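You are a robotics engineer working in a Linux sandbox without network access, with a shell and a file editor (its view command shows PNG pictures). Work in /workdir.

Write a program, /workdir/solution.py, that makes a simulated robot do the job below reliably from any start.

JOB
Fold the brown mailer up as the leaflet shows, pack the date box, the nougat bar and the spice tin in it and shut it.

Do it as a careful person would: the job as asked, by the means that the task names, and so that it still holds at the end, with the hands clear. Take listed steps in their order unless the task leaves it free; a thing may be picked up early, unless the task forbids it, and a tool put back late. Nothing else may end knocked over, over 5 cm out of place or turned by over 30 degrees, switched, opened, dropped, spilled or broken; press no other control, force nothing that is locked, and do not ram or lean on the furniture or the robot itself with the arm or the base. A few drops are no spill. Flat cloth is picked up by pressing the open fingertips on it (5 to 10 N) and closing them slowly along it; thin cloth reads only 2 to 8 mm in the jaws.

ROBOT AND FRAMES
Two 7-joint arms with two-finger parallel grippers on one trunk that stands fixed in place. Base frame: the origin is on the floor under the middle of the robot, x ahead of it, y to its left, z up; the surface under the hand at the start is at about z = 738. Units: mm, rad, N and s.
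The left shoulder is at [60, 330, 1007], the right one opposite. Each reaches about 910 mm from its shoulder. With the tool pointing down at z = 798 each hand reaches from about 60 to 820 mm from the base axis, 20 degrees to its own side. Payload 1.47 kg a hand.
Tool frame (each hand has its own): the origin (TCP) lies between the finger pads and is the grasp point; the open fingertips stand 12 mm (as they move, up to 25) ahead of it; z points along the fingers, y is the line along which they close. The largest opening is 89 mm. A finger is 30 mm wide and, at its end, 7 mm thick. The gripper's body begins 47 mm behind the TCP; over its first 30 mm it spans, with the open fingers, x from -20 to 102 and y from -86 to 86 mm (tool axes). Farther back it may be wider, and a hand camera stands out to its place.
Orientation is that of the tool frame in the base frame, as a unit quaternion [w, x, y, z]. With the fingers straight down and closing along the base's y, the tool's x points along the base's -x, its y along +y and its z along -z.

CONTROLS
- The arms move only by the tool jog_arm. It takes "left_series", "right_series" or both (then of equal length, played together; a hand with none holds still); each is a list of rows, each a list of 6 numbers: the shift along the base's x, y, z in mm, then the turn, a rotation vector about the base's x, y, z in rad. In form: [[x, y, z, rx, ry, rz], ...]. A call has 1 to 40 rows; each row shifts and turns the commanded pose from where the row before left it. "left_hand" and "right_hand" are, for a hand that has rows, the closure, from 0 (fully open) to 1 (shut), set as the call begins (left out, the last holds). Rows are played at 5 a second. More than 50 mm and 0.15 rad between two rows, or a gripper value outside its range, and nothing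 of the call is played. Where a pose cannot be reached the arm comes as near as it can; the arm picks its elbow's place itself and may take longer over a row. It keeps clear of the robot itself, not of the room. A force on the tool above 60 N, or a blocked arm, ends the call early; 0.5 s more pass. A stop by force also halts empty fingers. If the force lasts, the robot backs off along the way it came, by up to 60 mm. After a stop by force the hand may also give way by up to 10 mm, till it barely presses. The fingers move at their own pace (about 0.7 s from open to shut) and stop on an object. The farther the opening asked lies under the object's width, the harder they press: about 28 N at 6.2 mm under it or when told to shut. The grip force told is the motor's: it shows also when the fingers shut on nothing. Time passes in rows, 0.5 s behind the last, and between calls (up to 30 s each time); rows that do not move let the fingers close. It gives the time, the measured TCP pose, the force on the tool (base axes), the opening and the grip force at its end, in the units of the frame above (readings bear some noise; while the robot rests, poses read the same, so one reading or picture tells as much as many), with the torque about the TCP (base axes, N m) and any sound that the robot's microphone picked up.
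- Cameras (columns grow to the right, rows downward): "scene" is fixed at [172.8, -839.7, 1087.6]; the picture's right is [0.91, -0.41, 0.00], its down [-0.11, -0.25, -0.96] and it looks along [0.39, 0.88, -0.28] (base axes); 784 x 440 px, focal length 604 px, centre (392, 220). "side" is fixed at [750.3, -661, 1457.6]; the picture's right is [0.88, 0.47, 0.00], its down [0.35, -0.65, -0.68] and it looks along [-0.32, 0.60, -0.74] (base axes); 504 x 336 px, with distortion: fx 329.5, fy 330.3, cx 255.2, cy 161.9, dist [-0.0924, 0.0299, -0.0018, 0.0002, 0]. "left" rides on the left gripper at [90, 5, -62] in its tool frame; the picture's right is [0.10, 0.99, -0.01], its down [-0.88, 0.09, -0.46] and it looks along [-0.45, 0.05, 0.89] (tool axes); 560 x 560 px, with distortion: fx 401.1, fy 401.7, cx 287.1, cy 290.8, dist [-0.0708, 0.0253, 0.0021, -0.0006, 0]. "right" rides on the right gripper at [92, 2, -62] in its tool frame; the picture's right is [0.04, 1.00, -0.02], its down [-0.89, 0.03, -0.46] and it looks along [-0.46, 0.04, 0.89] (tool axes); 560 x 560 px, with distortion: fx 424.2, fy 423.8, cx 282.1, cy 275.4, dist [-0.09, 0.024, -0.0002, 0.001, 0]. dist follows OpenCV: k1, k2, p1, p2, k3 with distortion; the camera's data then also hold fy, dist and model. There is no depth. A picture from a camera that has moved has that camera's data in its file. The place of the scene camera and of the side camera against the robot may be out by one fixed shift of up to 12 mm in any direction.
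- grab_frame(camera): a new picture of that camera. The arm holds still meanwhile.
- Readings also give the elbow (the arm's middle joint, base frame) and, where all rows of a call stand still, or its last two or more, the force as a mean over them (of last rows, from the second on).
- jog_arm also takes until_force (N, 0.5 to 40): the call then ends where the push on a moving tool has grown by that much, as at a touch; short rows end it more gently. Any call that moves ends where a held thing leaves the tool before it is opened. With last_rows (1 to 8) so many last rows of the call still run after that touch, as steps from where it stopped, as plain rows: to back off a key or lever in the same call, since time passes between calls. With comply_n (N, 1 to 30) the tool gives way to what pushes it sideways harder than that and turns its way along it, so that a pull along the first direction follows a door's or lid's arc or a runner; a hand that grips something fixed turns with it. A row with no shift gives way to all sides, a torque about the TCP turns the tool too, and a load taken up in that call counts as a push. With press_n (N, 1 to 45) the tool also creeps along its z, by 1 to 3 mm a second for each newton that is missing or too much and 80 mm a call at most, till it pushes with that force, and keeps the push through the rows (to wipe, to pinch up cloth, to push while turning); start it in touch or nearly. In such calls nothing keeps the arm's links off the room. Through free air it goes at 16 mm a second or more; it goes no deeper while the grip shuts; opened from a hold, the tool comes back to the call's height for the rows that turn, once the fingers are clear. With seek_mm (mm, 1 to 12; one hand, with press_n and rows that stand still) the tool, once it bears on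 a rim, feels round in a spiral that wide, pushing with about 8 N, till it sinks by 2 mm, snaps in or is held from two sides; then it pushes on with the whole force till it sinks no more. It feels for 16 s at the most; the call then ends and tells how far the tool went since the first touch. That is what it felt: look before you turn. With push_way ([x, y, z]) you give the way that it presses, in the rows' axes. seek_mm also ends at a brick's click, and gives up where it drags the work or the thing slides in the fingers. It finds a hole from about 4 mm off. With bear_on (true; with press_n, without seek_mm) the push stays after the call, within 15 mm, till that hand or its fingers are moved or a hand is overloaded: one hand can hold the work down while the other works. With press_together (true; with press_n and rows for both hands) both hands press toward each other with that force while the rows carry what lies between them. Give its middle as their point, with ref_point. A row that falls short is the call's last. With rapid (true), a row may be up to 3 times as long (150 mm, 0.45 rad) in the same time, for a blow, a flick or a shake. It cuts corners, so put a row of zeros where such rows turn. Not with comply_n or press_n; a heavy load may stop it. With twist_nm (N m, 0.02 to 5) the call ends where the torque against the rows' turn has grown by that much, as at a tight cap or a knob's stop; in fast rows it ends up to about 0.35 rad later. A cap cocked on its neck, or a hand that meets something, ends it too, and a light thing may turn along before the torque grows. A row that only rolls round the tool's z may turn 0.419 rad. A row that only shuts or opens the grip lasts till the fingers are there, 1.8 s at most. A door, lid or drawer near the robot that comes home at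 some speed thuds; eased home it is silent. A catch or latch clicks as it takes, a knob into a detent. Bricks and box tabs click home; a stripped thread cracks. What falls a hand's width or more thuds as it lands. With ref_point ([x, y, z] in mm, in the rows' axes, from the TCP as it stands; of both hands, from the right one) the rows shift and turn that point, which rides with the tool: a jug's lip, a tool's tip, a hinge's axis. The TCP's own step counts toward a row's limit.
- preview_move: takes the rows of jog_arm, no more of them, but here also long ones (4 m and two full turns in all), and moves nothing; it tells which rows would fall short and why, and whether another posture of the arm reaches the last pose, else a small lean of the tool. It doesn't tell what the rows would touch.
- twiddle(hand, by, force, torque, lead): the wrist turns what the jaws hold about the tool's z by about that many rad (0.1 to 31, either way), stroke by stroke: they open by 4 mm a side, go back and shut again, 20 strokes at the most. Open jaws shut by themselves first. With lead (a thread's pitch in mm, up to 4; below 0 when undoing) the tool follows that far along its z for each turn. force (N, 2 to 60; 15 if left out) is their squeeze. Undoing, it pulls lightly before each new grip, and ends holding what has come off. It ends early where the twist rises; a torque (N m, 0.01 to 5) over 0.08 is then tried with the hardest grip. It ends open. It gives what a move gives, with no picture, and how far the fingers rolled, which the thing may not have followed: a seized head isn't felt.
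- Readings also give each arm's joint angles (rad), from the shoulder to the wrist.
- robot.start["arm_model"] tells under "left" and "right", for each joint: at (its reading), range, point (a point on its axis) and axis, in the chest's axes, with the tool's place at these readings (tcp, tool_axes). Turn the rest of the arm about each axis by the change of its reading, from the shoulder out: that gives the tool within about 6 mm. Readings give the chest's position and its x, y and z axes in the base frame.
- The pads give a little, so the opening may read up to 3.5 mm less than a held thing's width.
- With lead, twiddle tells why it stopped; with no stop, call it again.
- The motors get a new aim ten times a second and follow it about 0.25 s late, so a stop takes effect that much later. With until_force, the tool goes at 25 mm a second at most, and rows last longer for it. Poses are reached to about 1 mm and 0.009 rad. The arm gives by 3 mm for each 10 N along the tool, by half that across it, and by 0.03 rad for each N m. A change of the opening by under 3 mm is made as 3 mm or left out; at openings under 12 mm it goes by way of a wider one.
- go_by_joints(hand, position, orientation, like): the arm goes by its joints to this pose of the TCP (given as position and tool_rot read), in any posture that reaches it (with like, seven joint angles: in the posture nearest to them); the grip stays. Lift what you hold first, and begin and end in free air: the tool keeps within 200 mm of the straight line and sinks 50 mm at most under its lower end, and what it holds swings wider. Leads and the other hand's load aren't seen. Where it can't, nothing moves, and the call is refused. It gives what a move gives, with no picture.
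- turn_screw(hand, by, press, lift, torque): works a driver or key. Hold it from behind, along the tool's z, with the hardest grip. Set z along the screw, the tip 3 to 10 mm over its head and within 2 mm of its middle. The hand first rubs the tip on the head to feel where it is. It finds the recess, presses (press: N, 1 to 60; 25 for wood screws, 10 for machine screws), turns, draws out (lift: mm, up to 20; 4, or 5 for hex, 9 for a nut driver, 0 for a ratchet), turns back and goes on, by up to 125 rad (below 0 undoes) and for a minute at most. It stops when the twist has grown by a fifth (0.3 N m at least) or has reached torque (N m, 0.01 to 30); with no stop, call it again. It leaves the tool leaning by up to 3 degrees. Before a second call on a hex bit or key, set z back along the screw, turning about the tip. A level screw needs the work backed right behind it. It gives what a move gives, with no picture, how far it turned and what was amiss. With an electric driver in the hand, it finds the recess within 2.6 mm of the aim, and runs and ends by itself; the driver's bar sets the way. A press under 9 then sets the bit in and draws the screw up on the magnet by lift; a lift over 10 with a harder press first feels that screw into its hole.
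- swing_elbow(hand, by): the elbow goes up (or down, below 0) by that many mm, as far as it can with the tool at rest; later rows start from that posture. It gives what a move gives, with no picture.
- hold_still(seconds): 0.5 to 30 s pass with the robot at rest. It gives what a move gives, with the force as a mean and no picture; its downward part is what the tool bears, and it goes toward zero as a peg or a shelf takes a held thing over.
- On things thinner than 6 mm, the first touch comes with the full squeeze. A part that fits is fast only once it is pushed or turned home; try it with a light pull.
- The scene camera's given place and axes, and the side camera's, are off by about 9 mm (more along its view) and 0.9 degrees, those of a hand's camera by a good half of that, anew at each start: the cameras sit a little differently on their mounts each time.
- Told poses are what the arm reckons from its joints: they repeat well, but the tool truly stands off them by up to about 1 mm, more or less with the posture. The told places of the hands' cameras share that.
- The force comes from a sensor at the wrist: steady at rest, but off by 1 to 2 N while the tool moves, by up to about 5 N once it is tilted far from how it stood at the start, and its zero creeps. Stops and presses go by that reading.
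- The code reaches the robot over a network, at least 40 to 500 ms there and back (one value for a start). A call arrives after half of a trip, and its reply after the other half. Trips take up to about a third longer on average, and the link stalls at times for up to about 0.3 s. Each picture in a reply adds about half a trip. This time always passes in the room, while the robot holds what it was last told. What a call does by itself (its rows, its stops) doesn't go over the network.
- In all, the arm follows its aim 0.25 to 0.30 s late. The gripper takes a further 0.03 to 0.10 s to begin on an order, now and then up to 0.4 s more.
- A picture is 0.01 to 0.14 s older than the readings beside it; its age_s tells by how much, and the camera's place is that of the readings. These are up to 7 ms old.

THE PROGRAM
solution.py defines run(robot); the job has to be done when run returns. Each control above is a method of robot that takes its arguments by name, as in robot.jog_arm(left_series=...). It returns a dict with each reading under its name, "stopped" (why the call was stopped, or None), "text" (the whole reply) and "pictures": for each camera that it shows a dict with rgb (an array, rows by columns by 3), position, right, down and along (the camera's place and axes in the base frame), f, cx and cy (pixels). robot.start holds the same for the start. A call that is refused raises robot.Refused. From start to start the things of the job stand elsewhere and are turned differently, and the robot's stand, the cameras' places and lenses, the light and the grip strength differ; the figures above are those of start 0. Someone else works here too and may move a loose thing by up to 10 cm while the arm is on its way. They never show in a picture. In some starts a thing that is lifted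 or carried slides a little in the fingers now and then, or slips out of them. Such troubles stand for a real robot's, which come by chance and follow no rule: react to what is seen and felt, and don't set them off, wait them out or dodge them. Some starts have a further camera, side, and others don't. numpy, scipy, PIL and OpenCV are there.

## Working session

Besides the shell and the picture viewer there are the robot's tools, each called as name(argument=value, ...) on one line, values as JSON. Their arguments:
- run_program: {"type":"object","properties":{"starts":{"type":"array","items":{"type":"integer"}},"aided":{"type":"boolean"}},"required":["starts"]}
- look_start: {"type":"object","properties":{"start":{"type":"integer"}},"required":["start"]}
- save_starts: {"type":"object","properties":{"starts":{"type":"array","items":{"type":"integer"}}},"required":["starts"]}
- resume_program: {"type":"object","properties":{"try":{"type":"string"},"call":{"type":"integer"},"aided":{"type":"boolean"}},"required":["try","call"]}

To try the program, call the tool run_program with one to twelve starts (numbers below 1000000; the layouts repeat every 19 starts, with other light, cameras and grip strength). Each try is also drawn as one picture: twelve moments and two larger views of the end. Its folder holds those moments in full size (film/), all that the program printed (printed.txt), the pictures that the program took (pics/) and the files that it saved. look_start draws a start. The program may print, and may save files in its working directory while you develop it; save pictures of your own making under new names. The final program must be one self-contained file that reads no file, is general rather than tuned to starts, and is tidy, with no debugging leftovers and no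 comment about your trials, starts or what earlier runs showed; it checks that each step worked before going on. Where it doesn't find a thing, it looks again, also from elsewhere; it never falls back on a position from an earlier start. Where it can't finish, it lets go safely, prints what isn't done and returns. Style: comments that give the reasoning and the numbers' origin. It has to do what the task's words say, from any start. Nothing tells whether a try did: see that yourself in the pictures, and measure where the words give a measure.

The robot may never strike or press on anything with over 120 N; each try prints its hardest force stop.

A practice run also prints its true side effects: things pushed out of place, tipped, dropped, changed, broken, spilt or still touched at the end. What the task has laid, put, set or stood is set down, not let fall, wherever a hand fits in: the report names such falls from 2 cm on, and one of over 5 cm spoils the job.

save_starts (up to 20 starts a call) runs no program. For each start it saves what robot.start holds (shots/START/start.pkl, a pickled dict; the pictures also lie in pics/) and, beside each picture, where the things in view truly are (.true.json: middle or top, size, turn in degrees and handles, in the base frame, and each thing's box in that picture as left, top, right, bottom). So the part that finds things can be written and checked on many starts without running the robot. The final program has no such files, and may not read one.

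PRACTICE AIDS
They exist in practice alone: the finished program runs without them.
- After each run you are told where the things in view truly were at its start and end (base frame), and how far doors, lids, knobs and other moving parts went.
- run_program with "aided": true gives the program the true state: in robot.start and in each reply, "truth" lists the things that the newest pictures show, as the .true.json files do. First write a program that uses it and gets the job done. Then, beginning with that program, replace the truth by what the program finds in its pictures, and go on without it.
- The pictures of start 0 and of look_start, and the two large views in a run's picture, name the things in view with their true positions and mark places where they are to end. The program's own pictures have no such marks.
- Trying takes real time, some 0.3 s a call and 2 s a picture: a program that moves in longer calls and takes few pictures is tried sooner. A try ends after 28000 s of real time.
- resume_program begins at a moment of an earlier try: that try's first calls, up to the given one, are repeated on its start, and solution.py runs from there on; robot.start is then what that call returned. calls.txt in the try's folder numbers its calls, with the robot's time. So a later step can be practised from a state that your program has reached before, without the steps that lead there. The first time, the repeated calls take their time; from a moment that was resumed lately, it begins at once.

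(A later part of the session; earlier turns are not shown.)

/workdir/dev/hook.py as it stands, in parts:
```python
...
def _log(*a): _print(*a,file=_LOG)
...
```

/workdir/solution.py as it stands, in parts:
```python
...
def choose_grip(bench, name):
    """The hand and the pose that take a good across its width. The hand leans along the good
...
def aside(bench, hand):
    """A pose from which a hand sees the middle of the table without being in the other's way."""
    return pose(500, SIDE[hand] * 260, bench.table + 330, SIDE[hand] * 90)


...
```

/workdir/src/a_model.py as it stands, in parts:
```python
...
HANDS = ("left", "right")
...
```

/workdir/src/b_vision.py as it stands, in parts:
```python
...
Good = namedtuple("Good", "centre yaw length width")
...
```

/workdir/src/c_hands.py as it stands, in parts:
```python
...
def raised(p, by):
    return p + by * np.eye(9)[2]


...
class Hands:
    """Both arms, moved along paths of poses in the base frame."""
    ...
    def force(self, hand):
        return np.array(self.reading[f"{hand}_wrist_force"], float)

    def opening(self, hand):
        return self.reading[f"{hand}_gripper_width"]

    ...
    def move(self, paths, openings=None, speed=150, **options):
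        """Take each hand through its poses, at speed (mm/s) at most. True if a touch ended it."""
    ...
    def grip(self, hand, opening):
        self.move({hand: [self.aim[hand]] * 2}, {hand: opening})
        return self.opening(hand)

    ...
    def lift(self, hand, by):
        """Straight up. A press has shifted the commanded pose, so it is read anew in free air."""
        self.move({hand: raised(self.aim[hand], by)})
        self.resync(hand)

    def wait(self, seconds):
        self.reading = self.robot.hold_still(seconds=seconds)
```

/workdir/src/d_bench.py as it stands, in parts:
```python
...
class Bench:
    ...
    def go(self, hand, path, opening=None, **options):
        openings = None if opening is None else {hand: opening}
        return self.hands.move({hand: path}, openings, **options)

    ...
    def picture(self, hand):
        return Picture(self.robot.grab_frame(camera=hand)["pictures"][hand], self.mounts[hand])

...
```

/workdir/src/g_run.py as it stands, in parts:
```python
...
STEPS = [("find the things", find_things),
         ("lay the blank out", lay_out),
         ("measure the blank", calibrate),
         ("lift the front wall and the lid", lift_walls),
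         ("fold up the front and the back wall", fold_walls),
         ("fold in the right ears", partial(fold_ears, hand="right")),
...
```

resume_program(try="028_start0", call=24)

```text
start 0: the program ran to its end; ended at 244 s after 159 calls; force stops 0; side effects: parcel nougat is still touched; picture: runs/030_start0/film.png
truly, at the start (base frame, mm): brown mailer middle [526.0, -83.0, 740.0], turned 13.0 degrees; date box middle [646.0, 200.0, 747.0], turned -87.0 degrees; brown mailer inside top [525.0, -79.0, 741.0], turned 13.0 degrees; nougat bar middle [544.0, -395.0, 747.0], turned -104.0 degrees; spice tin middle [423.0, -280.0, 748.0], turned 29.0 degrees; brown mailer tuck flap middle [470.0, 160.0, 740.0], turned to -0.0 degrees (shut 90.0, open 0.0); brown mailer lid middle [488.0, 82.0, 740.0], turned to -0.0 degrees (shut 90.0, open 0.0); brown mailer left lid wing middle [390.0, 60.0, 740.0], turned to 0.0 degrees (shut 90.0, open 0.0); brown mailer back wall middle [507.0, 0.0, 740.0], turned to -0.0 degrees (shut 90.0, open 0.0); brown mailer right lid wing middle [586.0, 105.0, 740.0], turned to 0.0 degrees (shut 90.0, open 0.0); brown mailer left back ear middle [398.0, -26.0, 740.0], turned to 0.0 degrees (shut 90.0, open 0.0); brown mailer right back ear middle [617.0, 24.0, 740.0], turned to 0.0 degrees (shut 90.0, open 0.0); brown mailer left outer wall middle [409.0, -110.0, 740.0], turned to -0.0 degrees (shut 90.0, open 0.0); brown mailer left front ear middle [436.0, -190.0, 740.0], turned to -0.0 degrees (shut 90.0, open 0.0); brown mailer left wall top middle [378.0, -117.0, 740.0], turned to -0.0 degrees (shut 90.0, open 0.0); brown mailer right outer wall middle [643.0, -56.0, 740.0], turned to -0.0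 degrees (shut 90.0, open 0.0)
truly, at the end (base frame, mm): brown mailer middle [527.0, -83.0, 740.0], turned 13.0 degrees; date box middle [646.0, 200.0, 747.0], turned -87.0 degrees; brown mailer inside top [526.0, -79.0, 741.0], turned 13.0 degrees; nougat bar middle [544.0, -395.0, 747.0], turned -104.0 degrees; spice tin middle [422.0, -280.0, 748.0], turned 32.0 degrees; brown mailer right lid wing middle [587.0, 106.0, 740.0], turned to 0.0 degrees (shut 90.0, open 0.0); brown mailer right back ear middle [617.0, 24.0, 740.0], turned to 0.0 degrees (shut 90.0, open 0.0); brown mailer tuck flap middle [471.0, 160.0, 740.0], turned to -0.0 degrees (shut 90.0, open 0.0); brown mailer lid middle [489.0, 82.0, 740.0], turned to 0.0 degrees (shut 90.0, open 0.0); brown mailer front wall middle [546.0, -166.0, 740.0], turned to 0.0 degrees (shut 90.0, open 0.0); brown mailer left front ear middle [436.0, -190.0, 740.0], turned to 0.0 degrees (shut 90.0, open 0.0); brown mailer back wall middle [507.0, 1.0, 740.0], turned to -0.0 degrees (shut 90.0, open 0.0); brown mailer right inner wall middle [706.0, -42.0, 740.0], turned to -0.0 degrees (shut 90.0, open 0.0); brown mailer right wall top middle [675.0, -49.0, 740.0], turned to -0.0 degrees (shut 90.0, open 0.0); brown mailer right front ear middle [655.0, -140.0, 740.0], turned to 0.0 degrees (shut 90.0, open 0.0); brown mailer right outer wall middle [644.0, -56.0, 740.0], turned to 0.0 degrees (shut 90.0, open 0.0)
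truly, parts that move: brown mailer tuck flap turns from 90 (shut) to 0 (open) degrees: -0 at the start, -0 to -0 on the way, -0 at the end; brown mailer lid turns from 90 (shut) to 0 (open) degrees: -0 at the start, -0 to -0 on the way, 0 at the end; brown mailer left lid wing turns from 90 (shut) to 0 (open) degrees: 0 at the start, 0 to 0 on the way, 0 at the end; brown mailer back wall turns from 90 (shut) to 0 (open) degrees: -0 at the start, -0 to -0 on the way, -0 at the end; brown mailer right lid wing turns from 90 (shut) to 0 (open) degrees: 0 at the start, 0 to 0 on the way, 0 at the end; brown mailer left back ear turns from 90 (shut) to 0 (open) degrees: 0 at the start, 0 to 0 on the way, 0 at the end; brown mailer right back ear turns from 90 (shut) to 0 (open) degrees: 0 at the start, 0 to 0 on the way, 0 at the end; brown mailer left outer wall turns from 90 (shut) to 0 (open) degrees: -0 at the start, -0 to -0 on the way, 0 at the end
The mailer is folded, packed and shut.
```

```bash
cd /workdir; grep -h "^##" runs/030*/log.txt; grep -v "^##" runs/030*/log.txt | grep -v "w[0-9.]*/[0-9]* $" | grep -v "^left_\|^right_\|^chest" | cut -c1-250 | head
```

```text
## free 46.0:46.1/0.1 45.9:46.1/0.0 45.7:46.1/0.1 45.6:46.1/0.1 45.4:46.1/0.1 45.3:44.7/0.0 45.1:44.7/0.0 45.0:44.7/0.1 44.8:44.7/0.0 44.7:44.7/0.1 44.5:44.7/0.0 44.4:44.7/0.0 44.2:44.1/0.0 44.1:44.1/0.1 43.9:44.1/0.0
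## small 50.0:49.9/0.1 49.5:49.9/0.2 49.0:49.9/0.1 48.0:46.7/0.1 47.8:46.7/0.1 46.0:46.7/0.1 44.0:44.1/0.0 43.9:44.1/0.0 44.5:44.1/0.2 46.5:46.7/0.0 46.4:46.7/0.0 40.0:40.0/0.1 39.0:40.0/0.1 38.0:36.8/0.1 37.0:36.8/0.1 36.0:36.8/0.1 35.0:33.9/0.0
## tin 50.2:49.9/0.1 50.1:49.9/0.0 50.0:49.9/0.0 49.9:49.9/0.0 49.8:49.9/0.1 49.7:49.9/0.0 49.6:49.9/0.0 49.5:49.9/0.0 49.4:49.9/0.1 49.3:49.9/1.7 49.2:49.9/0.8 49.1:49.9/2.0 49.0:49.9/0.3 48.9:49.9/2.0 48.8:49.9/2.6 48.7:49.9/2.8 48.6:49.9/2.5 48.5:51.3/2.3 48.4:49.9/27.3 48.3:49.9/27.1 48.2:49.9/27.7 48.1:49.9/17.3 48.0:49.6/17.5 47.9:49.6/17.5 47.8:49.6/17.4 47.7:49.6/17.2 47.6:49.6/17.4
## nougat 30.2:30.4/0.3 30.1:30.4/0.1 30.0:30.4/0.0 29.9:29.9/1.3 29.8:29.9/0.2 29.7:29.9/0.1 29.6:29.9/1.7 29.5:29.9/0.4 29.4:29.9/1.8 29.3:29.9/2.8 29.2:29.9/2.6 29.1:29.9/3.3 29.0:29.9/2.5 28.9:29.9/2.3 28.8:29.9/2.0 28.7:29.9/3.6 28.6:29.9/2.9 28.5:29.9/5.2 28.4:29.9/5.3 28.3:29.9/7.1 28.2:29.9/7.2 28.1:29.6/7.4 28.0:29.9/7.0 27.9:29.6/7.1 27.8:29.9/5.6 27.7:29.6/7.6
## The mailer is folded, packed and shut.
## end t244 real 150 cpu 1
== 1 exp (try 0) call 12 t45
 97 scan:1570/grip t149 R[-150.8 -170.6 7.9]F[-1 -0 -1]w49.9/1 stopped in row 2 (right hand): the held thing left the tool
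time_s: 244.4
right joints allow a turn about the tool's z of: [5.236, -2.269]
```

```bash
cd /workdir
cat > tmp/x.py <<'E'
def _exp(bench):
    H=bench.hands; hand='left'
    def scan(tag,hand,cmds,back):
        out=[]
        for c in cmds:
            if back: H.grip(hand,c+back)
            H.grip(hand,c); f=H.reading[hand+'_finger_force']
            out.append('%.1f:%.1f'%(c,f))
        _log('##',tag,*out)
    scan('a',hand,np.arange(47,44.55,-.2),3.2)
    scan('b',hand,np.arange(45.8,44.55,-.1),3.2)
    scan('c',hand,np.arange(45.8,44.55,-.1),8)
    p=H.aim[hand]
    def st(t): H.wait(1); return '%s %.1f/%.1f Fz%.2f;'%(t,H.opening(hand),H.reading[hand+'_finger_force'],H.force(hand)[2])
    for c in (45.3,45.1,44.9,44.7):
        H.grip(hand,c+4); o=[st('open')]; H.grip(hand,c); o.append(st('grip'))
        bench.go(hand,raised(p,14),speed=40); o.append(st('up'))
        q=raised(p,14); bench.go(hand,[q+[0,80,0,40,0,0,0,0,0],q+[-60,80,0,0,0,0,0,0,0],q],speed=150); o.append(st('moved')); bench.picture(hand)
        bench.go(hand,raised(p,-2),speed=30); o.append(st('down'))
        _log('##',c,*o); H.grip(hand,c+4); bench.go(hand,p)
STEPS[1]=('exp',_exp)
E
dev/mk first=1 last=1 tries=1 run=028_start0 extra=tmp/x.py
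```

```text
resume at call 12
```

resume_program(try="028_start0", call=24)

```text
start 0: the program ran to its end; ended at 216 s after 131 calls; force stops 0; side effects: parcel dates broken; the hand isn't clear of parcel dates; picture: runs/031_start0/film.png
truly, at the start (base frame, mm): brown mailer middle [526.0, -83.0, 740.0], turned 13.0 degrees; date box middle [646.0, 200.0, 747.0], turned -87.0 degrees; brown mailer inside top [525.0, -79.0, 741.0], turned 13.0 degrees; nougat bar middle [544.0, -395.0, 747.0], turned -104.0 degrees; spice tin middle [423.0, -280.0, 748.0], turned 29.0 degrees; brown mailer tuck flap middle [470.0, 160.0, 740.0], turned to -0.0 degrees (shut 90.0, open 0.0); brown mailer lid middle [488.0, 82.0, 740.0], turned to -0.0 degrees (shut 90.0, open 0.0); brown mailer left lid wing middle [390.0, 60.0, 740.0], turned to 0.0 degrees (shut 90.0, open 0.0); brown mailer back wall middle [507.0, 0.0, 740.0], turned to -0.0 degrees (shut 90.0, open 0.0); brown mailer right lid wing middle [586.0, 105.0, 740.0], turned to 0.0 degrees (shut 90.0, open 0.0); brown mailer left back ear middle [398.0, -26.0, 740.0], turned to 0.0 degrees (shut 90.0, open 0.0); brown mailer right back ear middle [617.0, 24.0, 740.0], turned to 0.0 degrees (shut 90.0, open 0.0); brown mailer left outer wall middle [409.0, -110.0, 740.0], turned to -0.0 degrees (shut 90.0, open 0.0); brown mailer left front ear middle [436.0, -190.0, 740.0], turned to -0.0 degrees (shut 90.0, open 0.0); brown mailer left wall top middle [378.0, -117.0, 740.0], turned to -0.0 degrees (shut 90.0, open 0.0); brown mailer right outer wall middle [643.0, -56.0, 740.0], turned to -0.0 degrees (shut 90.0, open 0.0)
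truly, at the end (base frame, mm): brown mailer middle [527.0, -83.0, 740.0], turned 13.0 degrees; date box middle [643.0, 199.0, 747.0], turned -87.0 degrees; brown mailer inside top [526.0, -79.0, 741.0], turned 13.0 degrees; nougat bar middle [544.0, -395.0, 747.0], turned -104.0 degrees; spice tin middle [423.0, -280.0, 748.0], turned 29.0 degrees; brown mailer right lid wing middle [587.0, 106.0, 740.0], turned to 0.0 degrees (shut 90.0, open 0.0); brown mailer right back ear middle [617.0, 24.0, 740.0], turned to 0.0 degrees (shut 90.0, open 0.0); brown mailer tuck flap middle [471.0, 160.0, 740.0], turned to -0.0 degrees (shut 90.0, open 0.0); brown mailer lid middle [489.0, 82.0, 740.0], turned to 0.0 degrees (shut 90.0, open 0.0); brown mailer back wall middle [507.0, 1.0, 740.0], turned to -0.0 degrees (shut 90.0, open 0.0); brown mailer right inner wall middle [706.0, -42.0, 740.0], turned to -0.0 degrees (shut 90.0, open 0.0); brown mailer right wall top middle [675.0, -49.0, 740.0], turned to -0.0 degrees (shut 90.0, open 0.0); brown mailer right outer wall middle [644.0, -56.0, 740.0], turned to 0.0 degrees (shut 90.0, open 0.0); brown mailer left lid wing middle [390.0, 61.0, 740.0], turned to 0.0 degrees (shut 90.0, open 0.0); brown mailer left back ear middle [398.0, -26.0, 740.0], turned to 0.0 degrees (shut 90.0, open 0.0); brown mailer right front ear middle [655.0, -140.0, 740.0], turned to 0.0 degrees (shut 90.0, open 0.0)
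truly, parts that move: brown mailer tuck flap turns from 90 (shut) to 0 (open) degrees: -0 at the start, -0 to -0 on the way, -0 at the end; brown mailer lid turns from 90 (shut) to 0 (open) degrees: -0 at the start, -0 to -0 on the way, 0 at the end; brown mailer left lid wing turns from 90 (shut) to 0 (open) degrees: 0 at the start, 0 to 0 on the way, 0 at the end; brown mailer back wall turns from 90 (shut) to 0 (open) degrees: -0 at the start, -0 to -0 on the way, -0 at the end; brown mailer right lid wing turns from 90 (shut) to 0 (open) degrees: 0 at the start, 0 to 0 on the way, 0 at the end; brown mailer left back ear turns from 90 (shut) to 0 (open) degrees: 0 at the start, 0 to 0 on the way, 0 at the end; brown mailer right back ear turns from 90 (shut) to 0 (open) degrees: 0 at the start, 0 to 0 on the way, 0 at the end; brown mailer left outer wall turns from 90 (shut) to 0 (open) degrees: -0 at the start, -0 to -0 on the way, -0 at the end
The mailer is folded, packed and shut.
```

```bash
cd /workdir; grep -h "^##" runs/031*/log.txt; grep -v "^##" runs/031*/log.txt | grep -v "w[0-9.]*/[0-9]* $" | cut -c1-250 | head
```

```text
## a 47.0:0.1 46.8:0.0 46.6:0.0 46.4:0.0 46.2:0.1 46.0:0.0 45.8:0.0 45.6:0.0 45.4:0.1 45.2:1.0 45.0:1.2 44.8:1.4 44.6:1.8
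## b 45.8:0.0 45.7:0.0 45.6:0.1 45.5:0.1 45.4:0.1 45.3:1.0 45.2:0.4 45.1:1.4 45.0:1.2 44.9:1.2 44.8:1.0 44.7:1.4 44.6:0.1
## c 45.8:0.0 45.7:0.0 45.6:0.1 45.5:0.0 45.4:0.1 45.3:0.1 45.2:0.0 45.1:0.1 45.0:0.0 44.9:0.1 44.8:0.1 44.7:0.1 44.6:0.0
## 45.3 open 49.6/0.0 Fz0.30; grip 45.5/0.0 Fz0.20; up 45.5/0.1 Fz0.10; moved 45.5/0.0 Fz0.30; down 45.5/0.1 Fz0.30;
## 45.1 open 49.6/0.0 Fz0.20; grip 45.5/0.0 Fz0.10; up 45.5/0.0 Fz0.10; moved 45.5/0.0 Fz0.30; down 45.5/0.1 Fz0.40;
## 44.9 open 49.6/0.0 Fz0.20; grip 44.4/0.1 Fz0.20; up 44.4/0.1 Fz0.10; moved 44.4/0.1 Fz0.20; down 44.4/0.0 Fz0.30;
## 44.7 open 48.4/0.0 Fz0.50; grip 44.4/0.0 Fz0.30; up 44.4/0.1 Fz0.10; moved 44.4/0.1 Fz0.10; down 44.4/0.0 Fz0.20;
## The mailer is folded, packed and shut.
## end t216 real 120 cpu 1
== 1 exp (try 0) call 12 t45
 64 scan:1569/grip t105 L[170.6 242.9 7.0]F[0 -0 0]w44.4/0 heard: crack | stopped in row 2 (left hand): the held thing left the tool
```

```bash
cd /workdir; cat > tmp/x.py <<'E'
def _exp(bench):
    H=bench.hands; name='date box'; t=_P.T[name]
    bench.goods[name]=Good(np.array(t['centre'][:2]),t['yaw'],115,46)
    H.move({hand: aside(bench, hand) for hand in HANDS}, speed=220)
    hand,p=choose_grip(bench,name)
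    bench.go(hand,[raised(p,90),raised(p,60),p],66)
    def fz(): H.wait(1); return H.force(hand)[2]
    H.grip(hand,47); z0=(fz()+fz())/2; o=[]
    for c in np.arange(46.3,43,-.12):
        H.grip(hand,c+3.2); H.grip(hand,c); f=H.reading[hand+'_finger_force']
        if _CR: o.append('%.2f CRACK'%c); break
        if f<.3: o.append('.'); continue
        bench.go(hand,raised(p,12),speed=30); w=z0-fz(); f2=H.reading[hand+'_finger_force']
        bench.go(hand,p,speed=30)
        o.append('%.2f:%.1f/%.1f/W%.1f'%(c,f,f2,w))
        if _CR: o.append('CRACK on lift'); break
    _log('##',hand,*o)
    H.grip(hand,60); H.lift(hand,100)
_CR=[]; _pl=Hands.play
def _play(s,*a):
    r=_pl(s,*a)
    if 'crack' in s.reading['text']: _CR.append(1)
    return r
Hands.play=_play
STEPS[1]=('exp',_exp)
E
dev/mk last=1 tries=1 extra=tmp/x.py
```

```text
(no output)
```

run_program(starts=[0,3,17,2], aided=true)

```text
start 0: the program ran to its end; ended at 137 s after 96 calls; force stops 0; side effects: none; picture: runs/032_start0/film.png
truly, at the start (base frame, mm): brown mailer middle [526.0, -83.0, 740.0], turned 13.0 degrees; date box middle [646.0, 200.0, 747.0], turned -87.0 degrees; brown mailer inside top [525.0, -79.0, 741.0], turned 13.0 degrees; nougat bar middle [544.0, -395.0, 747.0], turned -104.0 degrees; spice tin middle [423.0, -280.0, 748.0], turned 29.0 degrees; brown mailer tuck flap middle [470.0, 160.0, 740.0], turned to -0.0 degrees (shut 90.0, open 0.0); brown mailer lid middle [488.0, 82.0, 740.0], turned to -0.0 degrees (shut 90.0, open 0.0); brown mailer left lid wing middle [390.0, 60.0, 740.0], turned to 0.0 degrees (shut 90.0, open 0.0); brown mailer back wall middle [507.0, 0.0, 740.0], turned to -0.0 degrees (shut 90.0, open 0.0);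 brown mailer right lid wing middle [586.0, 105.0, 740.0], turned to 0.0 degrees (shut 90.0, open 0.0); brown mailer left back ear middle [398.0, -26.0, 740.0], turned to 0.0 degrees (shut 90.0, open 0.0); brown mailer right back ear middle [617.0, 24.0, 740.0], turned to 0.0 degrees (shut 90.0, open 0.0); brown mailer left outer wall middle [409.0, -110.0, 740.0], turned to -0.0 degrees (shut 90.0, open 0.0); brown mailer left front ear middle [436.0, -190.0, 740.0], turned to -0.0 degrees (shut 90.0, open 0.0); brown mailer left wall top middle [378.0, -117.0, 740.0], turned to -0.0 degrees (shut 90.0, open 0.0); brown mailer right outer wall middle [643.0, -56.0, 740.0], turned to -0.0 degrees (shut 90.0, open 0.0)
truly, at the end (base frame, mm): brown mailer middle [526.0, -83.0, 740.0], turned 13.0 degrees; date box middle [645.0, 199.0, 747.0], turned -87.0 degrees; brown mailer inside top [525.0, -79.0, 741.0], turned 13.0 degrees; nougat bar middle [544.0, -395.0, 747.0], turned -104.0 degrees; spice tin middle [423.0, -280.0, 748.0], turned 29.0 degrees; brown mailer right lid wing middle [587.0, 106.0, 740.0], turned to 0.0 degrees (shut 90.0, open 0.0); brown mailer tuck flap middle [471.0, 160.0, 740.0], turned to -0.0 degrees (shut 90.0, open 0.0); brown mailer right back ear middle [617.0, 24.0, 740.0], turned to 0.0 degrees (shut 90.0, open 0.0); brown mailer lid middle [488.0, 82.0, 740.0], turned to 0.0 degrees (shut 90.0, open 0.0); brown mailer back wall middle [507.0, 1.0, 740.0], turned to -0.0 degrees (shut 90.0, open 0.0); brown mailer right inner wall middle [706.0, -42.0, 740.0], turned to -0.0 degrees (shut 90.0, open 0.0); brown mailer right wall top middle [675.0, -49.0, 740.0], turned to -0.0 degrees (shut 90.0, open 0.0); brown mailer right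 outer wall middle [643.0, -56.0, 740.0], turned to 0.0 degrees (shut 90.0, open 0.0); brown mailer left lid wing middle [390.0, 61.0, 740.0], turned to 0.0 degrees (shut 90.0, open 0.0); brown mailer left back ear middle [398.0, -26.0, 740.0], turned to 0.0 degrees (shut 90.0, open 0.0); brown mailer right front ear middle [655.0, -140.0, 740.0], turned to 0.0 degrees (shut 90.0, open 0.0)
truly, parts that move: brown mailer tuck flap turns from 90 (shut) to 0 (open) degrees: -0 at the start, -0 to -0 on the way, -0 at the end; brown mailer lid turns from 90 (shut) to 0 (open) degrees: -0 at the start, -0 to -0 on the way, 0 at the end; brown mailer left lid wing turns from 90 (shut) to 0 (open) degrees: 0 at the start, 0 to 0 on the way, 0 at the end; brown mailer back wall turns from 90 (shut) to 0 (open) degrees: -0 at the start, -0 to -0 on the way, -0 at the end; brown mailer right lid wing turns from 90 (shut) to 0 (open) degrees: 0 at the start, 0 to 0 on the way, 0 at the end; brown mailer left back ear turns from 90 (shut) to 0 (open) degrees: 0 at the start, 0 to 0 on the way, 0 at the end; brown mailer right back ear turns from 90 (shut) to 0 (open) degrees: 0 at the start, 0 to 0 on the way, 0 at the end; brown mailer left outer wall turns from 90 (shut) to 0 (open) degrees: -0 at the start, -0 to -0 on the way, 0 at the end
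The mailer is folded, packed and shut.

start 3: the program ran to its end; ended at 207 s after 135 calls; force stops 0; side effects: none; picture: runs/032_start3/film.png
truly, at the start (base frame, mm): brown mailer middle [509.0, -17.0, 738.0], turned 79.0 degrees; date box middle [660.0, -304.0, 746.0], turned -171.0 degrees; brown mailer inside top [505.0, -17.0, 740.0], turned 79.0 degrees; nougat bar middle [598.0, 266.0, 745.0], turned 155.0 degrees; spice tin middle [515.0, -311.0, 746.0], turned -100.0 degrees; brown mailer right back ear middle [449.0, 109.0, 738.0], turned to 0.0 degrees (shut 90.0, open 0.0); brown mailer left inner wall middle [473.0, -198.0, 738.0], turned to 0.0 degrees (shut 90.0, open 0.0); brown mailer right outer wall middle [533.0, 100.0, 738.0], turned to -0.0 degrees (shut 90.0, open 0.0); brown mailer left wall top middle [479.0, -167.0, 738.0], turned to 0.0 degrees (shut 90.0, open 0.0); brown mailer right lid wing middle [362.0, 115.0, 738.0], turned to 0.0 degrees (shut 90.0, open 0.0); brown mailer right wall top middle [539.0, 132.0, 738.0], turned to 0.0 degrees (shut 90.0, open 0.0); brown mailer back wall middle [425.0, 0.0, 738.0], turned to -0.0 degrees (shut 90.0, open 0.0); brown mailer right inner wall middle [545.0, 163.0, 738.0], turned to 0.0 degrees (shut 90.0, open 0.0); brown mailer left outer wall middle [485.0, -135.0, 738.0], turned to -0.0 degrees (shut 90.0, open 0.0); brown mailer lid middle [343.0, 16.0, 738.0], turned to -0.0 degrees (shut 90.0, open 0.0); brown mailer left back ear middle [404.0, -111.0, 738.0], turned to 0.0 degrees (shut 90.0, open 0.0)
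truly, at the end (base frame, mm): brown mailer middle [509.0, -17.0, 739.0], turned 79.0 degrees; date box middle [660.0, -304.0, 746.0], turned -171.0 degrees; brown mailer inside top [505.0, -17.0, 740.0], turned 79.0 degrees; nougat bar middle [598.0, 266.0, 745.0], turned 155.0 degrees; spice tin middle [515.0, -311.0, 746.0], turned -100.0 degrees; brown mailer left front ear middle [569.0, -144.0, 738.0], turned to -0.0 degrees (shut 90.0, open 0.0); brown mailer left inner wall middle [473.0, -198.0, 739.0], turned to -0.0 degrees (shut 90.0, open 0.0); brown mailer left wall top middle [479.0, -167.0, 739.0], turned to -0.0 degrees (shut 90.0, open 0.0); brown mailer left outer wall middle [485.0, -135.0, 739.0], turned to -0.0 degrees (shut 90.0, open 0.0); brown mailer front wall middle [592.0, -34.0, 738.0], turned to 0.0 degrees (shut 90.0, open 0.0); brown mailer left back ear middle [404.0, -111.0, 739.0], turned to 0.0 degrees (shut 90.0, open 0.0); brown mailer right inner wall middle [545.0, 163.0, 739.0], turned to -0.0 degrees (shut 90.0, open 0.0); mailer leaflet middle [916.0, -35.0, 870.0], turned -101.0 degrees; brown mailer right wall top middle [539.0, 132.0, 739.0], turned to -0.0 degrees (shut 90.0, open 0.0); brown mailer right back ear middle [449.0, 109.0, 739.0], turned to 0.0 degrees (shut 90.0, open 0.0); brown mailer right outer wall middle [533.0, 100.0, 739.0], turned to -0.0 degrees (shut 90.0, open 0.0)
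truly, parts that move: brown mailer right back ear turns from 90 (shut) to 0 (open) degrees: 0 at the start, 0 to 0 on the way, 0 at the end; brown mailer left inner wall turns from 90 (shut) to 0 (open) degrees: 0 at the start, 0 to 0 on the way, -0 at the end; brown mailer right outer wall turns from 90 (shut) to 0 (open) degrees: -0 at the start, -0 to -0 on the way, -0 at the end; brown mailer left wall top turns from 90 (shut) to 0 (open) degrees: 0 at the start, 0 to 0 on the way, -0 at the end; brown mailer right lid wing turns from 90 (shut) to 0 (open) degrees: 0 at the start, 0 to 0 on the way, 0 at the end; brown mailer right wall top turns from 90 (shut) to 0 (open) degrees: 0 at the start, 0 to 0 on the way, -0 at the end; brown mailer back wall turns from 90 (shut) to 0 (open) degrees: -0 at the start, -0 to -0 on the way, -0 at the end; brown mailer right inner wall turns from 90 (shut) to 0 (open) degrees: 0 at the start, 0 to 0 on the way, -0 at the end
The mailer is folded, packed and shut.

start 17: the program ran to its end; ended at 188 s after 133 calls; force stops 0; side effects: none; picture: runs/032_start17/film.png
truly, at the start (base frame, mm): brown mailer middle [603.0, -1.0, 741.0], turned 118.0 degrees; date box middle [678.0, -285.0, 749.0], turned 113.0 degrees; brown mailer inside top [599.0, -3.0, 743.0], turned 118.0 degrees; nougat bar middle [632.0, 299.0, 748.0], turned -14.0 degrees; spice tin middle [572.0, -286.0, 749.0], turned -118.0 degrees; brown mailer left lid wing middle [501.0, -170.0, 741.0], turned to 0.0 degrees (shut 90.0, open 0.0); brown mailer tuck flap middle [383.0, -120.0, 741.0], turned to -0.0 degrees (shut 90.0, open 0.0); brown mailer lid middle [453.0, -81.0, 741.0], turned to -0.0 degrees (shut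 90.0, open 0.0); brown mailer left back ear middle [582.0, -140.0, 741.0], turned to 0.0 degrees (shut 90.0, open 0.0); brown mailer back wall middle [527.0, -42.0, 741.0], turned to -0.0 degrees (shut 90.0, open 0.0); brown mailer right inner wall middle [515.0, 161.0, 741.0], turned to 0.0 degrees (shut 90.0, open 0.0); brown mailer right wall top middle [530.0, 133.0, 741.0], turned to 0.0 degrees (shut 90.0, open 0.0); brown mailer left outer wall middle [660.0, -106.0, 741.0], turned to -0.0 degrees (shut 90.0, open 0.0); brown mailer right lid wing middle [405.0, 7.0, 741.0], turned to 0.0 degrees (shut 90.0, open 0.0); brown mailer right back ear middle [475.0, 58.0, 741.0], turned to 0.0 degrees (shut 90.0, open 0.0); brown mailer left wall top middle [675.0, -135.0, 741.0], turned to 0.0 degrees (shut 90.0, open 0.0)
truly, at the end (base frame, mm): brown mailer middle [603.0, 0.0, 741.0], turned 118.0 degrees; date box middle [679.0, -284.0, 749.0], turned 113.0 degrees; brown mailer inside top [600.0, -2.0, 743.0], turned 118.0 degrees; nougat bar middle [632.0, 299.0, 748.0], turned -14.0 degrees; spice tin middle [572.0, -286.0, 749.0], turned -118.0 degrees; brown mailer left inner wall middle [691.0, -162.0, 741.0], turned to -0.0 degrees (shut 90.0, open 0.0); brown mailer left wall top middle [676.0, -134.0, 741.0], turned to -0.0 degrees (shut 90.0, open 0.0); brown mailer left back ear middle [583.0, -139.0, 741.0], turned to 0.0 degrees (shut 90.0, open 0.0); brown mailer left outer wall middle [660.0, -106.0, 741.0], turned to 0.0 degrees (shut 90.0, open 0.0); brown mailer left lid wing middle [501.0, -170.0, 741.0], turned to 0.0 degrees (shut 90.0, open 0.0); brown mailer left front ear middle [731.0, -59.0, 741.0], turned to 0.0 degrees (shut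 90.0, open 0.0); brown mailer back wall middle [528.0, -41.0, 741.0], turned to -0.0 degrees (shut 90.0, open 0.0); brown mailer lid middle [454.0, -81.0, 741.0], turned to 0.0 degrees (shut 90.0, open 0.0); brown mailer front wall middle [678.0, 40.0, 741.0], turned to 0.0 degrees (shut 90.0, open 0.0); brown mailer tuck flap middle [384.0, -119.0, 741.0], turned to -0.0 degrees (shut 90.0, open 0.0); brown mailer right inner wall middle [516.0, 162.0, 741.0], turned to -0.0 degrees (shut 90.0, open 0.0)
truly, parts that move: brown mailer left lid wing turns from 90 (shut) to 0 (open) degrees: 0 at the start, 0 to 0 on the way, 0 at the end; brown mailer tuck flap turns from 90 (shut) to 0 (open) degrees: -0 at the start, -0 to -0 on the way, -0 at the end; brown mailer lid turns from 90 (shut) to 0 (open) degrees: -0 at the start, -0 to -0 on the way, 0 at the end; brown mailer left back ear turns from 90 (shut) to 0 (open) degrees: 0 at the start, 0 to 0 on the way, 0 at the end; brown mailer back wall turns from 90 (shut) to 0 (open) degrees: -0 at the start, -0 to -0 on the way, -0 at the end; brown mailer right inner wall turns from 90 (shut) to 0 (open) degrees: 0 at the start, 0 to 0 on the way, -0 at the end; brown mailer right wall top turns from 90 (shut) to 0 (open) degrees: 0 at the start, 0 to 0 on the way, -0 at the end; brown mailer left outer wall turns from 90 (shut) to 0 (open) degrees: -0 at the start, -0 to -0 on the way, 0 at the end
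The mailer is folded, packed and shut.

start 2: the program ran to its end; ended at 193 s after 135 calls; force stops 0; side effects: none; picture: runs/032_start2/film.png
truly, at the start (base frame, mm): brown mailer middle [453.0, -156.0, 736.0], turned -68.0 degrees; date box middle [678.0, -286.0, 744.0], turned -138.0 degrees; brown mailer inside top [457.0, -155.0, 738.0], turned -68.0 degrees; nougat bar middle [700.0, 283.0, 743.0], turned 36.0 degrees; spice tin middle [420.0, -398.0, 744.0], turned 11.0 degrees; brown mailer right front ear middle [418.0, -292.0, 736.0], turned to -0.0 degrees (shut 90.0, open 0.0); brown mailer right wall top middle [511.0, -297.0, 736.0], turned to 0.0 degrees (shut 90.0, open 0.0); brown mailer right inner wall middle [523.0, -327.0, 736.0], turned to 0.0 degrees (shut 90.0, open 0.0); brown mailer right outer wall middle [499.0, -267.0, 736.0], turned to -0.0 degrees (shut 90.0, open 0.0); brown mailer left inner wall middle [383.0, 14.0, 736.0], turned to 0.0 degrees (shut 90.0, open 0.0); brown mailer left wall top middle [395.0, -15.0, 736.0], turned to 0.0 degrees (shut 90.0, open 0.0); brown mailer front wall middle [374.0, -189.0, 736.0], turned to 0.0 degrees (shut 90.0, open 0.0); brown mailer left outer wall middle [407.0, -45.0, 736.0], turned to -0.0 degrees (shut 90.0, open 0.0); brown mailer left back ear middle [488.0, -20.0, 736.0], turned to 0.0 degrees (shut 90.0, open 0.0); brown mailer right back ear middle [573.0, -228.0, 736.0], turned to 0.0 degrees (shut 90.0, open 0.0); brown mailer left front ear middle [332.0, -84.0, 736.0], turned to -0.0 degrees (shut 90.0, open 0.0)
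truly, at the end (base frame, mm): brown mailer middle [453.0, -156.0, 736.0], turned -68.0 degrees; date box middle [678.0, -286.0, 744.0], turned -138.0 degrees; brown mailer inside top [457.0, -155.0, 738.0], turned -68.0 degrees; nougat bar middle [700.0, 283.0, 743.0], turned 36.0 degrees; spice tin middle [420.0, -398.0, 744.0], turned 11.0 degrees; brown mailer right lid wing middle [649.0, -185.0, 736.0], turned to 0.0 degrees (shut 90.0, open 0.0); brown mailer right back ear middle [574.0, -228.0, 736.0], turned to 0.0 degrees (shut 90.0, open 0.0); brown mailer right inner wall middle [523.0, -327.0, 736.0], turned to -0.0 degrees (shut 90.0, open 0.0); brown mailer right wall top middle [511.0, -297.0, 736.0], turned to -0.0 degrees (shut 90.0, open 0.0); brown mailer right outer wall middle [499.0, -267.0, 736.0], turned to 0.0 degrees (shut 90.0, open 0.0); brown mailer lid middle [610.0, -92.0, 736.0], turned to 0.0 degrees (shut 90.0, open 0.0); brown mailer back wall middle [532.0, -124.0, 736.0], turned to -0.0 degrees (shut 90.0, open 0.0); brown mailer tuck flap middle [684.0, -62.0, 736.0], turned to -0.0 degrees (shut 90.0, open 0.0); brown mailer right front ear middle [418.0, -292.0, 736.0], turned to -0.0 degrees (shut 90.0, open 0.0); brown mailer left lid wing middle [572.0, 2.0, 736.0], turned to 0.0 degrees (shut 90.0, open 0.0); brown mailer front wall middle [374.0, -189.0, 736.0], turned to 0.0 degrees (shut 90.0, open 0.0)
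truly, parts that move: brown mailer right front ear turns from 90 (shut) to 0 (open) degrees: -0 at the start, -0 to -0 on the way, -0 at the end; brown mailer right wall top turns from 90 (shut) to 0 (open) degrees: 0 at the start, 0 to 0 on the way, -0 at the end; brown mailer right inner wall turns from 90 (shut) to 0 (open) degrees: 0 at the start, 0 to 0 on the way, -0 at the end; brown mailer right outer wall turns from 90 (shut) to 0 (open) degrees: -0 at the start, -0 to -0 on the way, 0 at the end; brown mailer left inner wall turns from 90 (shut) to 0 (open) degrees: 0 at the start, 0 to 0 on the way, 0 at the end; brown mailer left wall top turns from 90 (shut) to 0 (open) degrees: 0 at the start, 0 to 0 on the way, 0 at the end; brown mailer front wall turns from 90 (shut) to 0 (open) degrees: 0 at the start, 0 to 0 on the way, 0 at the end; brown mailer left outer wall turns from 90 (shut) to 0 (open) degrees: -0 at the start, -0 to -0 on the way, 0 at the end
The mailer is folded, packed and shut.
```

```bash
cd /workdir; grep "^## [lr]" runs/032*/log.txt
```

```text
runs/032_start0/log.txt:## left . . . . . . . . 45.34:1.0/0.7/W1.0 45.22:0.5/0.0/W0.1 45.10:0.3/0.1/W0.1 . 44.86:0.5/0.0/W-0.0 . 44.62:0.3/0.0/W-0.0 . . . . . 43.90:0.3/0.1/W0.2 . . . . . . 43.06:0.5/0.0/W-0.0
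runs/032_start17/log.txt:## right 46.30:0.4/0.1/W0.2 . . . . . . . 45.34:1.4/1.6/W1.0 45.22:0.9/0.9/W1.2 45.10:1.4/1.2/W1.1 44.98:2.1/1.3/W1.2 44.86:1.8/2.5/W1.2 44.74:1.9/1.8/W1.1 44.62:2.4/2.0/W1.2 44.50:2.9/2.2/W1.2 44.38:1.9/2.3/W1.4 44.26:2.6/2.2/W1.2 44.14:2.4/2.7/W1.1 44.02:2.6/2.4/W1.1 43.90:2.2/2.9/W1.2 43.78:4.3/4.8/W1.2 43.66:3.1/3.4/W1.0 43.54:2.8/2.4/W1.2 43.42:4.0/4.5/W1.2 43.30:5.0/0.0/W0.2 . .
runs/032_start2/log.txt:## right . . . . . . . . 45.34:1.9/2.0/W0.9 45.22:0.4/0.2/W0.8 45.10:2.1/2.6/W0.9 44.98:2.9/2.6/W0.8 44.86:2.3/2.8/W1.0 44.74:2.9/3.0/W1.0 44.62:2.3/2.8/W0.8 44.50:2.6/3.0/W0.9 44.38:2.3/3.0/W0.8 44.26:2.5/2.8/W0.9 44.14:2.8/2.9/W0.9 44.02:3.1/2.8/W1.0 43.90:4.3/4.8/W0.9 43.78:3.5/3.3/W0.8 43.66:3.2/3.4/W1.0 43.54:5.6/4.7/W0.9 43.42:5.4/5.1/W1.0 43.30:4.5/5.5/W1.1 43.18:5.4/5.3/W1.1 43.06:5.2/5.6/W1.0
runs/032_start3/log.txt:## right 46.30:0.4/0.1/W0.1 . . . . . . . 45.34:1.3/1.2/W0.5 . 45.10:1.7/1.5/W0.4 44.98:2.1/1.8/W0.6 44.86:2.0/1.5/W0.6 44.74:2.3/1.6/W0.5 44.62:2.2/1.8/W0.7 44.50:2.5/2.5/W0.8 44.38:2.2/1.7/W0.7 44.26:2.6/2.1/W0.6 44.14:2.4/2.1/W0.7 44.02:4.2/4.6/W0.9 43.90:2.2/3.7/W0.5 43.78:4.9/4.5/W0.7 43.66:4.7/5.2/W0.9 43.54:4.5/5.0/W0.8 43.42:4.9/4.5/W0.5 43.30:4.6/4.7/W0.6 43.18:4.7/4.2/W0.7 43.06:4.2/5.1/W0.6
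```

```bash
cd /workdir; sed -n '/== 1/,$p' runs/032_start0/log.txt | sed -n 20,50p | cut -c1-160 | sed 's/_exp://'; sed -n '/== 1/,$p' runs/032_start0/log.txt | tail -8| cut -c1-160; echo; tail -14 runs/032_start17/log.txt | cut -c1-160
```

```text
 31 _play:1583 t53 L[174.7 247.9 7.2]F[0 -0 0]w46.1/0 
 32 _play:1583 t54 L[174.7 247.9 7.6]F[0 -0 0]w49.3/0 
 33 _play:1583 t56 L[174.7 247.9 7.2]F[0 -0 0]w46.1/0 
 34 _play:1583 t57 L[174.7 247.9 7.6]F[-0 -0 0]w49.3/0 
 35 _play:1583 t58 L[174.7 247.9 7.2]F[-0 -0 0]w45.5/1 
 36 _play:1583 t59 L[174.7 247.9 19.0]F[-0 -0 -1]w45.5/1 
 37 fz:1569/wait t60 L[174.7 247.8 19.0]F[-0 -0 -1]w45.5/1 R[-71.1 -167.4 342.2]F[-0 -0 -0]w88.7/0 
 38 _play:1583 t62 L[174.9 248.0 7.8]F[-0 -0 -1]w45.5/1 
 39 _play:1583 t63 L[175.0 248.0 8.2]F[-0 -0 0]w48.4/0 
 40 _play:1583 t64 L[174.9 248.0 7.9]F[-0 -0 0]w46.1/0 
 41 _play:1583 t65 L[174.9 247.8 19.6]F[0 -0 -1]w45.5/1 
 42 fz:1569/wait t67 L[174.9 247.8 19.8]F[0 -0 0]w45.5/0 R[-71.1 -167.4 342.2]F[-0 -0 -0]w88.7/0 
 43 _play:1583 t68 L[176.2 247.2 15.6]F[-3 2 12]w46.7/4 
 44 _play:1583 t70 L[176.0 247.1 16.9]F[-0 -0 0]w48.4/0 
 45 _play:1583 t71 L[176.1 247.0 16.8]F[-0 -0 1]w45.5/0 
 46 _play:1583 t72 L[174.9 248.0 19.2]F[0 -0 0]w45.5/0 
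 47 fz:1569/wait t74 L[175.3 247.8 19.5]F[0 -0 0]w45.5/0 R[-71.2 -167.7 342.3]F[-1 0 -0]w88.7/0 
 48 _play:1583 t75 L[176.2 247.2 15.9]F[-3 2 12]w46.7/4 
 49 _play:1583 t77 L[176.2 247.1 17.3]F[-0 -0 0]w48.4/0 
 50 _play:1583 t78 L[176.1 247.0 17.0]F[-0 -0 0]w45.5/0 
 51 _play:1583 t79 L[176.1 247.0 17.4]F[-0 -0 0]w48.4/0 
 52 _play:1583 t81 L[176.1 247.0 17.3]F[-0 -0 1]w44.7/0 
 53 _play:1583 t82 L[174.4 248.4 19.2]F[0 -0 0]w44.4/0 
 54 fz:1569/wait t84 L[174.6 248.1 19.6]F[0 -0 0]w44.4/0 R[-71.2 -167.7 342.3]F[-1 -0 -0]w88.7/0 
 55 _play:1583 t85 L[176.7 247.1 16.2]F[-3 2 12]w45.5/3 
 56 _play:1583 t87 L[176.5 247.2 17.5]F[-0 -0 0]w47.6/0 
 57 _play:1583 t88 L[176.8 247.2 17.4]F[-0 -0 1]w44.4/0 
 58 _play:1583 t89 L[176.5 247.1 16.8]F[0 -0 0]w47.6/0 
 59 _play:1583 t90 L[177.0 246.9 17.4]F[-0 -0 2]w44.7/0 
 60 _play:1583 t91 L[174.5 247.8 18.5]F[0 -0 0]w44.4/0 
 61 fz:1569/wait t93 L[174.7 247.6 18.8]F[0 -0 0]w44.4/0 R[-71.2 -167.7 342.3]F[-0 -0 -0]w88.7/0 
 92 _play:1583 t130 L[174.7 247.3 18.7]F[0 -0 0]w42.9/0 
 93 fz:1569/wait t132 L[175.1 247.4 19.4]F[0 -0 0]w42.9/0 R[-71.2 -167.7 342.3]F[-0 -0 -1]w88.7/0 
 94 _play:1583 t133 L[176.5 247.0 16.7]F[-3 1 13]w44.1/3 
## left . . . . . . . . 45.34:1.0/0.7/W1.0 45.22:0.5/0.0/W0.1 45.10:0.3/0.1/W0.1 . 44.86:0.5/0.0/W-0.0 . 44.62:0.3/0.0/W-0.0 . . . . . 43.90:0.3/0.1/W0.2 . . . 
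 95 _play:1583 t135 L[176.8 246.8 20.5]F[0 -0 0]w60.0/0 
 96 _play:1583 t137 L[174.7 247.8 110.8]F[0 -0 0]w60.0/0 
## The mailer is folded, packed and shut.
## end t137 real 118 cpu 3

 123 _play:1583 t174 R[-287.5 72.1 8.2]F[0 -0 0]w45.1/5 
 124 _play:1583 t176 R[-287.1 72.8 20.1]F[-0 0 -0]w43.2/0 
 125 fz:1569/wait t177 L[277.5 -25.8 342.7]F[0 0 0]w89.0/0 R[-287.3 72.6 20.2]F[0 0 -0]w43.2/0 
 126 _play:1583 t178 R[-287.3 72.3 18.1]F[-0 0 0]w43.2/0 stopped in row 1 (right hand): the held thing left the tool
 127 _play:1583 t179 R[-287.6 71.5 16.9]F[2 3 12]w44.5/3 
 128 _play:1583 t181 R[-287.9 71.4 18.2]F[0 0 0]w46.1/0 
 129 _play:1583 t182 R[-287.9 71.3 18.0]F[0 0 -0]w43.2/0 
 130 _play:1583 t184 R[-287.9 71.3 18.4]F[-0 0 -0]w46.1/0 
 131 _play:1583 t185 R[-287.9 71.3 18.0]F[0 0 -0]w43.2/0 
## right 46.30:0.4/0.1/W0.2 . . . . . . . 45.34:1.4/1.6/W1.0 45.22:0.9/0.9/W1.2 45.10:1.4/1.2/W1.1 44.98:2.1/1.3/W1.2 44.86:1.8/2.5/W1.2 44.74:1.9/1.8/W1.1 44.6
 132 _play:1583 t186 R[-287.9 71.3 20.7]F[0 0 -0]w60.2/0 
 133 _play:1583 t188 R[-287.4 73.8 111.0]F[-0 0 0]w60.2/0 
## The mailer is folded, packed and shut.
## end t188 real 178 cpu 3
```

```bash
cd /workdir
cat > tmp/x.py <<'E'
def _exp(bench):
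    H=bench.hands
    for name in ('spice tin','date box'):
        t=_P.T[name]; w=t['size'][1]
        bench.goods[name]=Good(np.array(t['centre'][:2]),t['yaw'],*t['size'][:2])
        H.move({hand: aside(bench, hand) for hand in HANDS}, speed=220)
        hand,p=choose_grip(bench,name)
        bench.go(hand,[raised(p,90),raised(p,60),p],w+20)
        H.grip(hand,w+1.5); o=[]
        for c in np.arange(w,w-3.5,-.3) if name!='date box' else np.arange(45.6,38,-.2):
            H.grip(hand,c+3.2); H.grip(hand,c); f=H.reading[hand+'_finger_force']
            if _CR: o.append('%.1f CRACK'%c); break
            o.append('%.1f:%.1f'%(c,f))
        _log('##',hand,name,*o)
        H.grip(hand,w+15); H.lift(hand,100)
_CR=[]; _pl=Hands.play
def _play(s,*a):
    r=_pl(s,*a)
    if 'crack' in s.reading['text']: _CR.append(1)
    return r
Hands.play=_play
STEPS[1]=('exp',_exp)
E
dev/mk last=1 tries=1 extra=tmp/x.py
```

```text
(no output)
```

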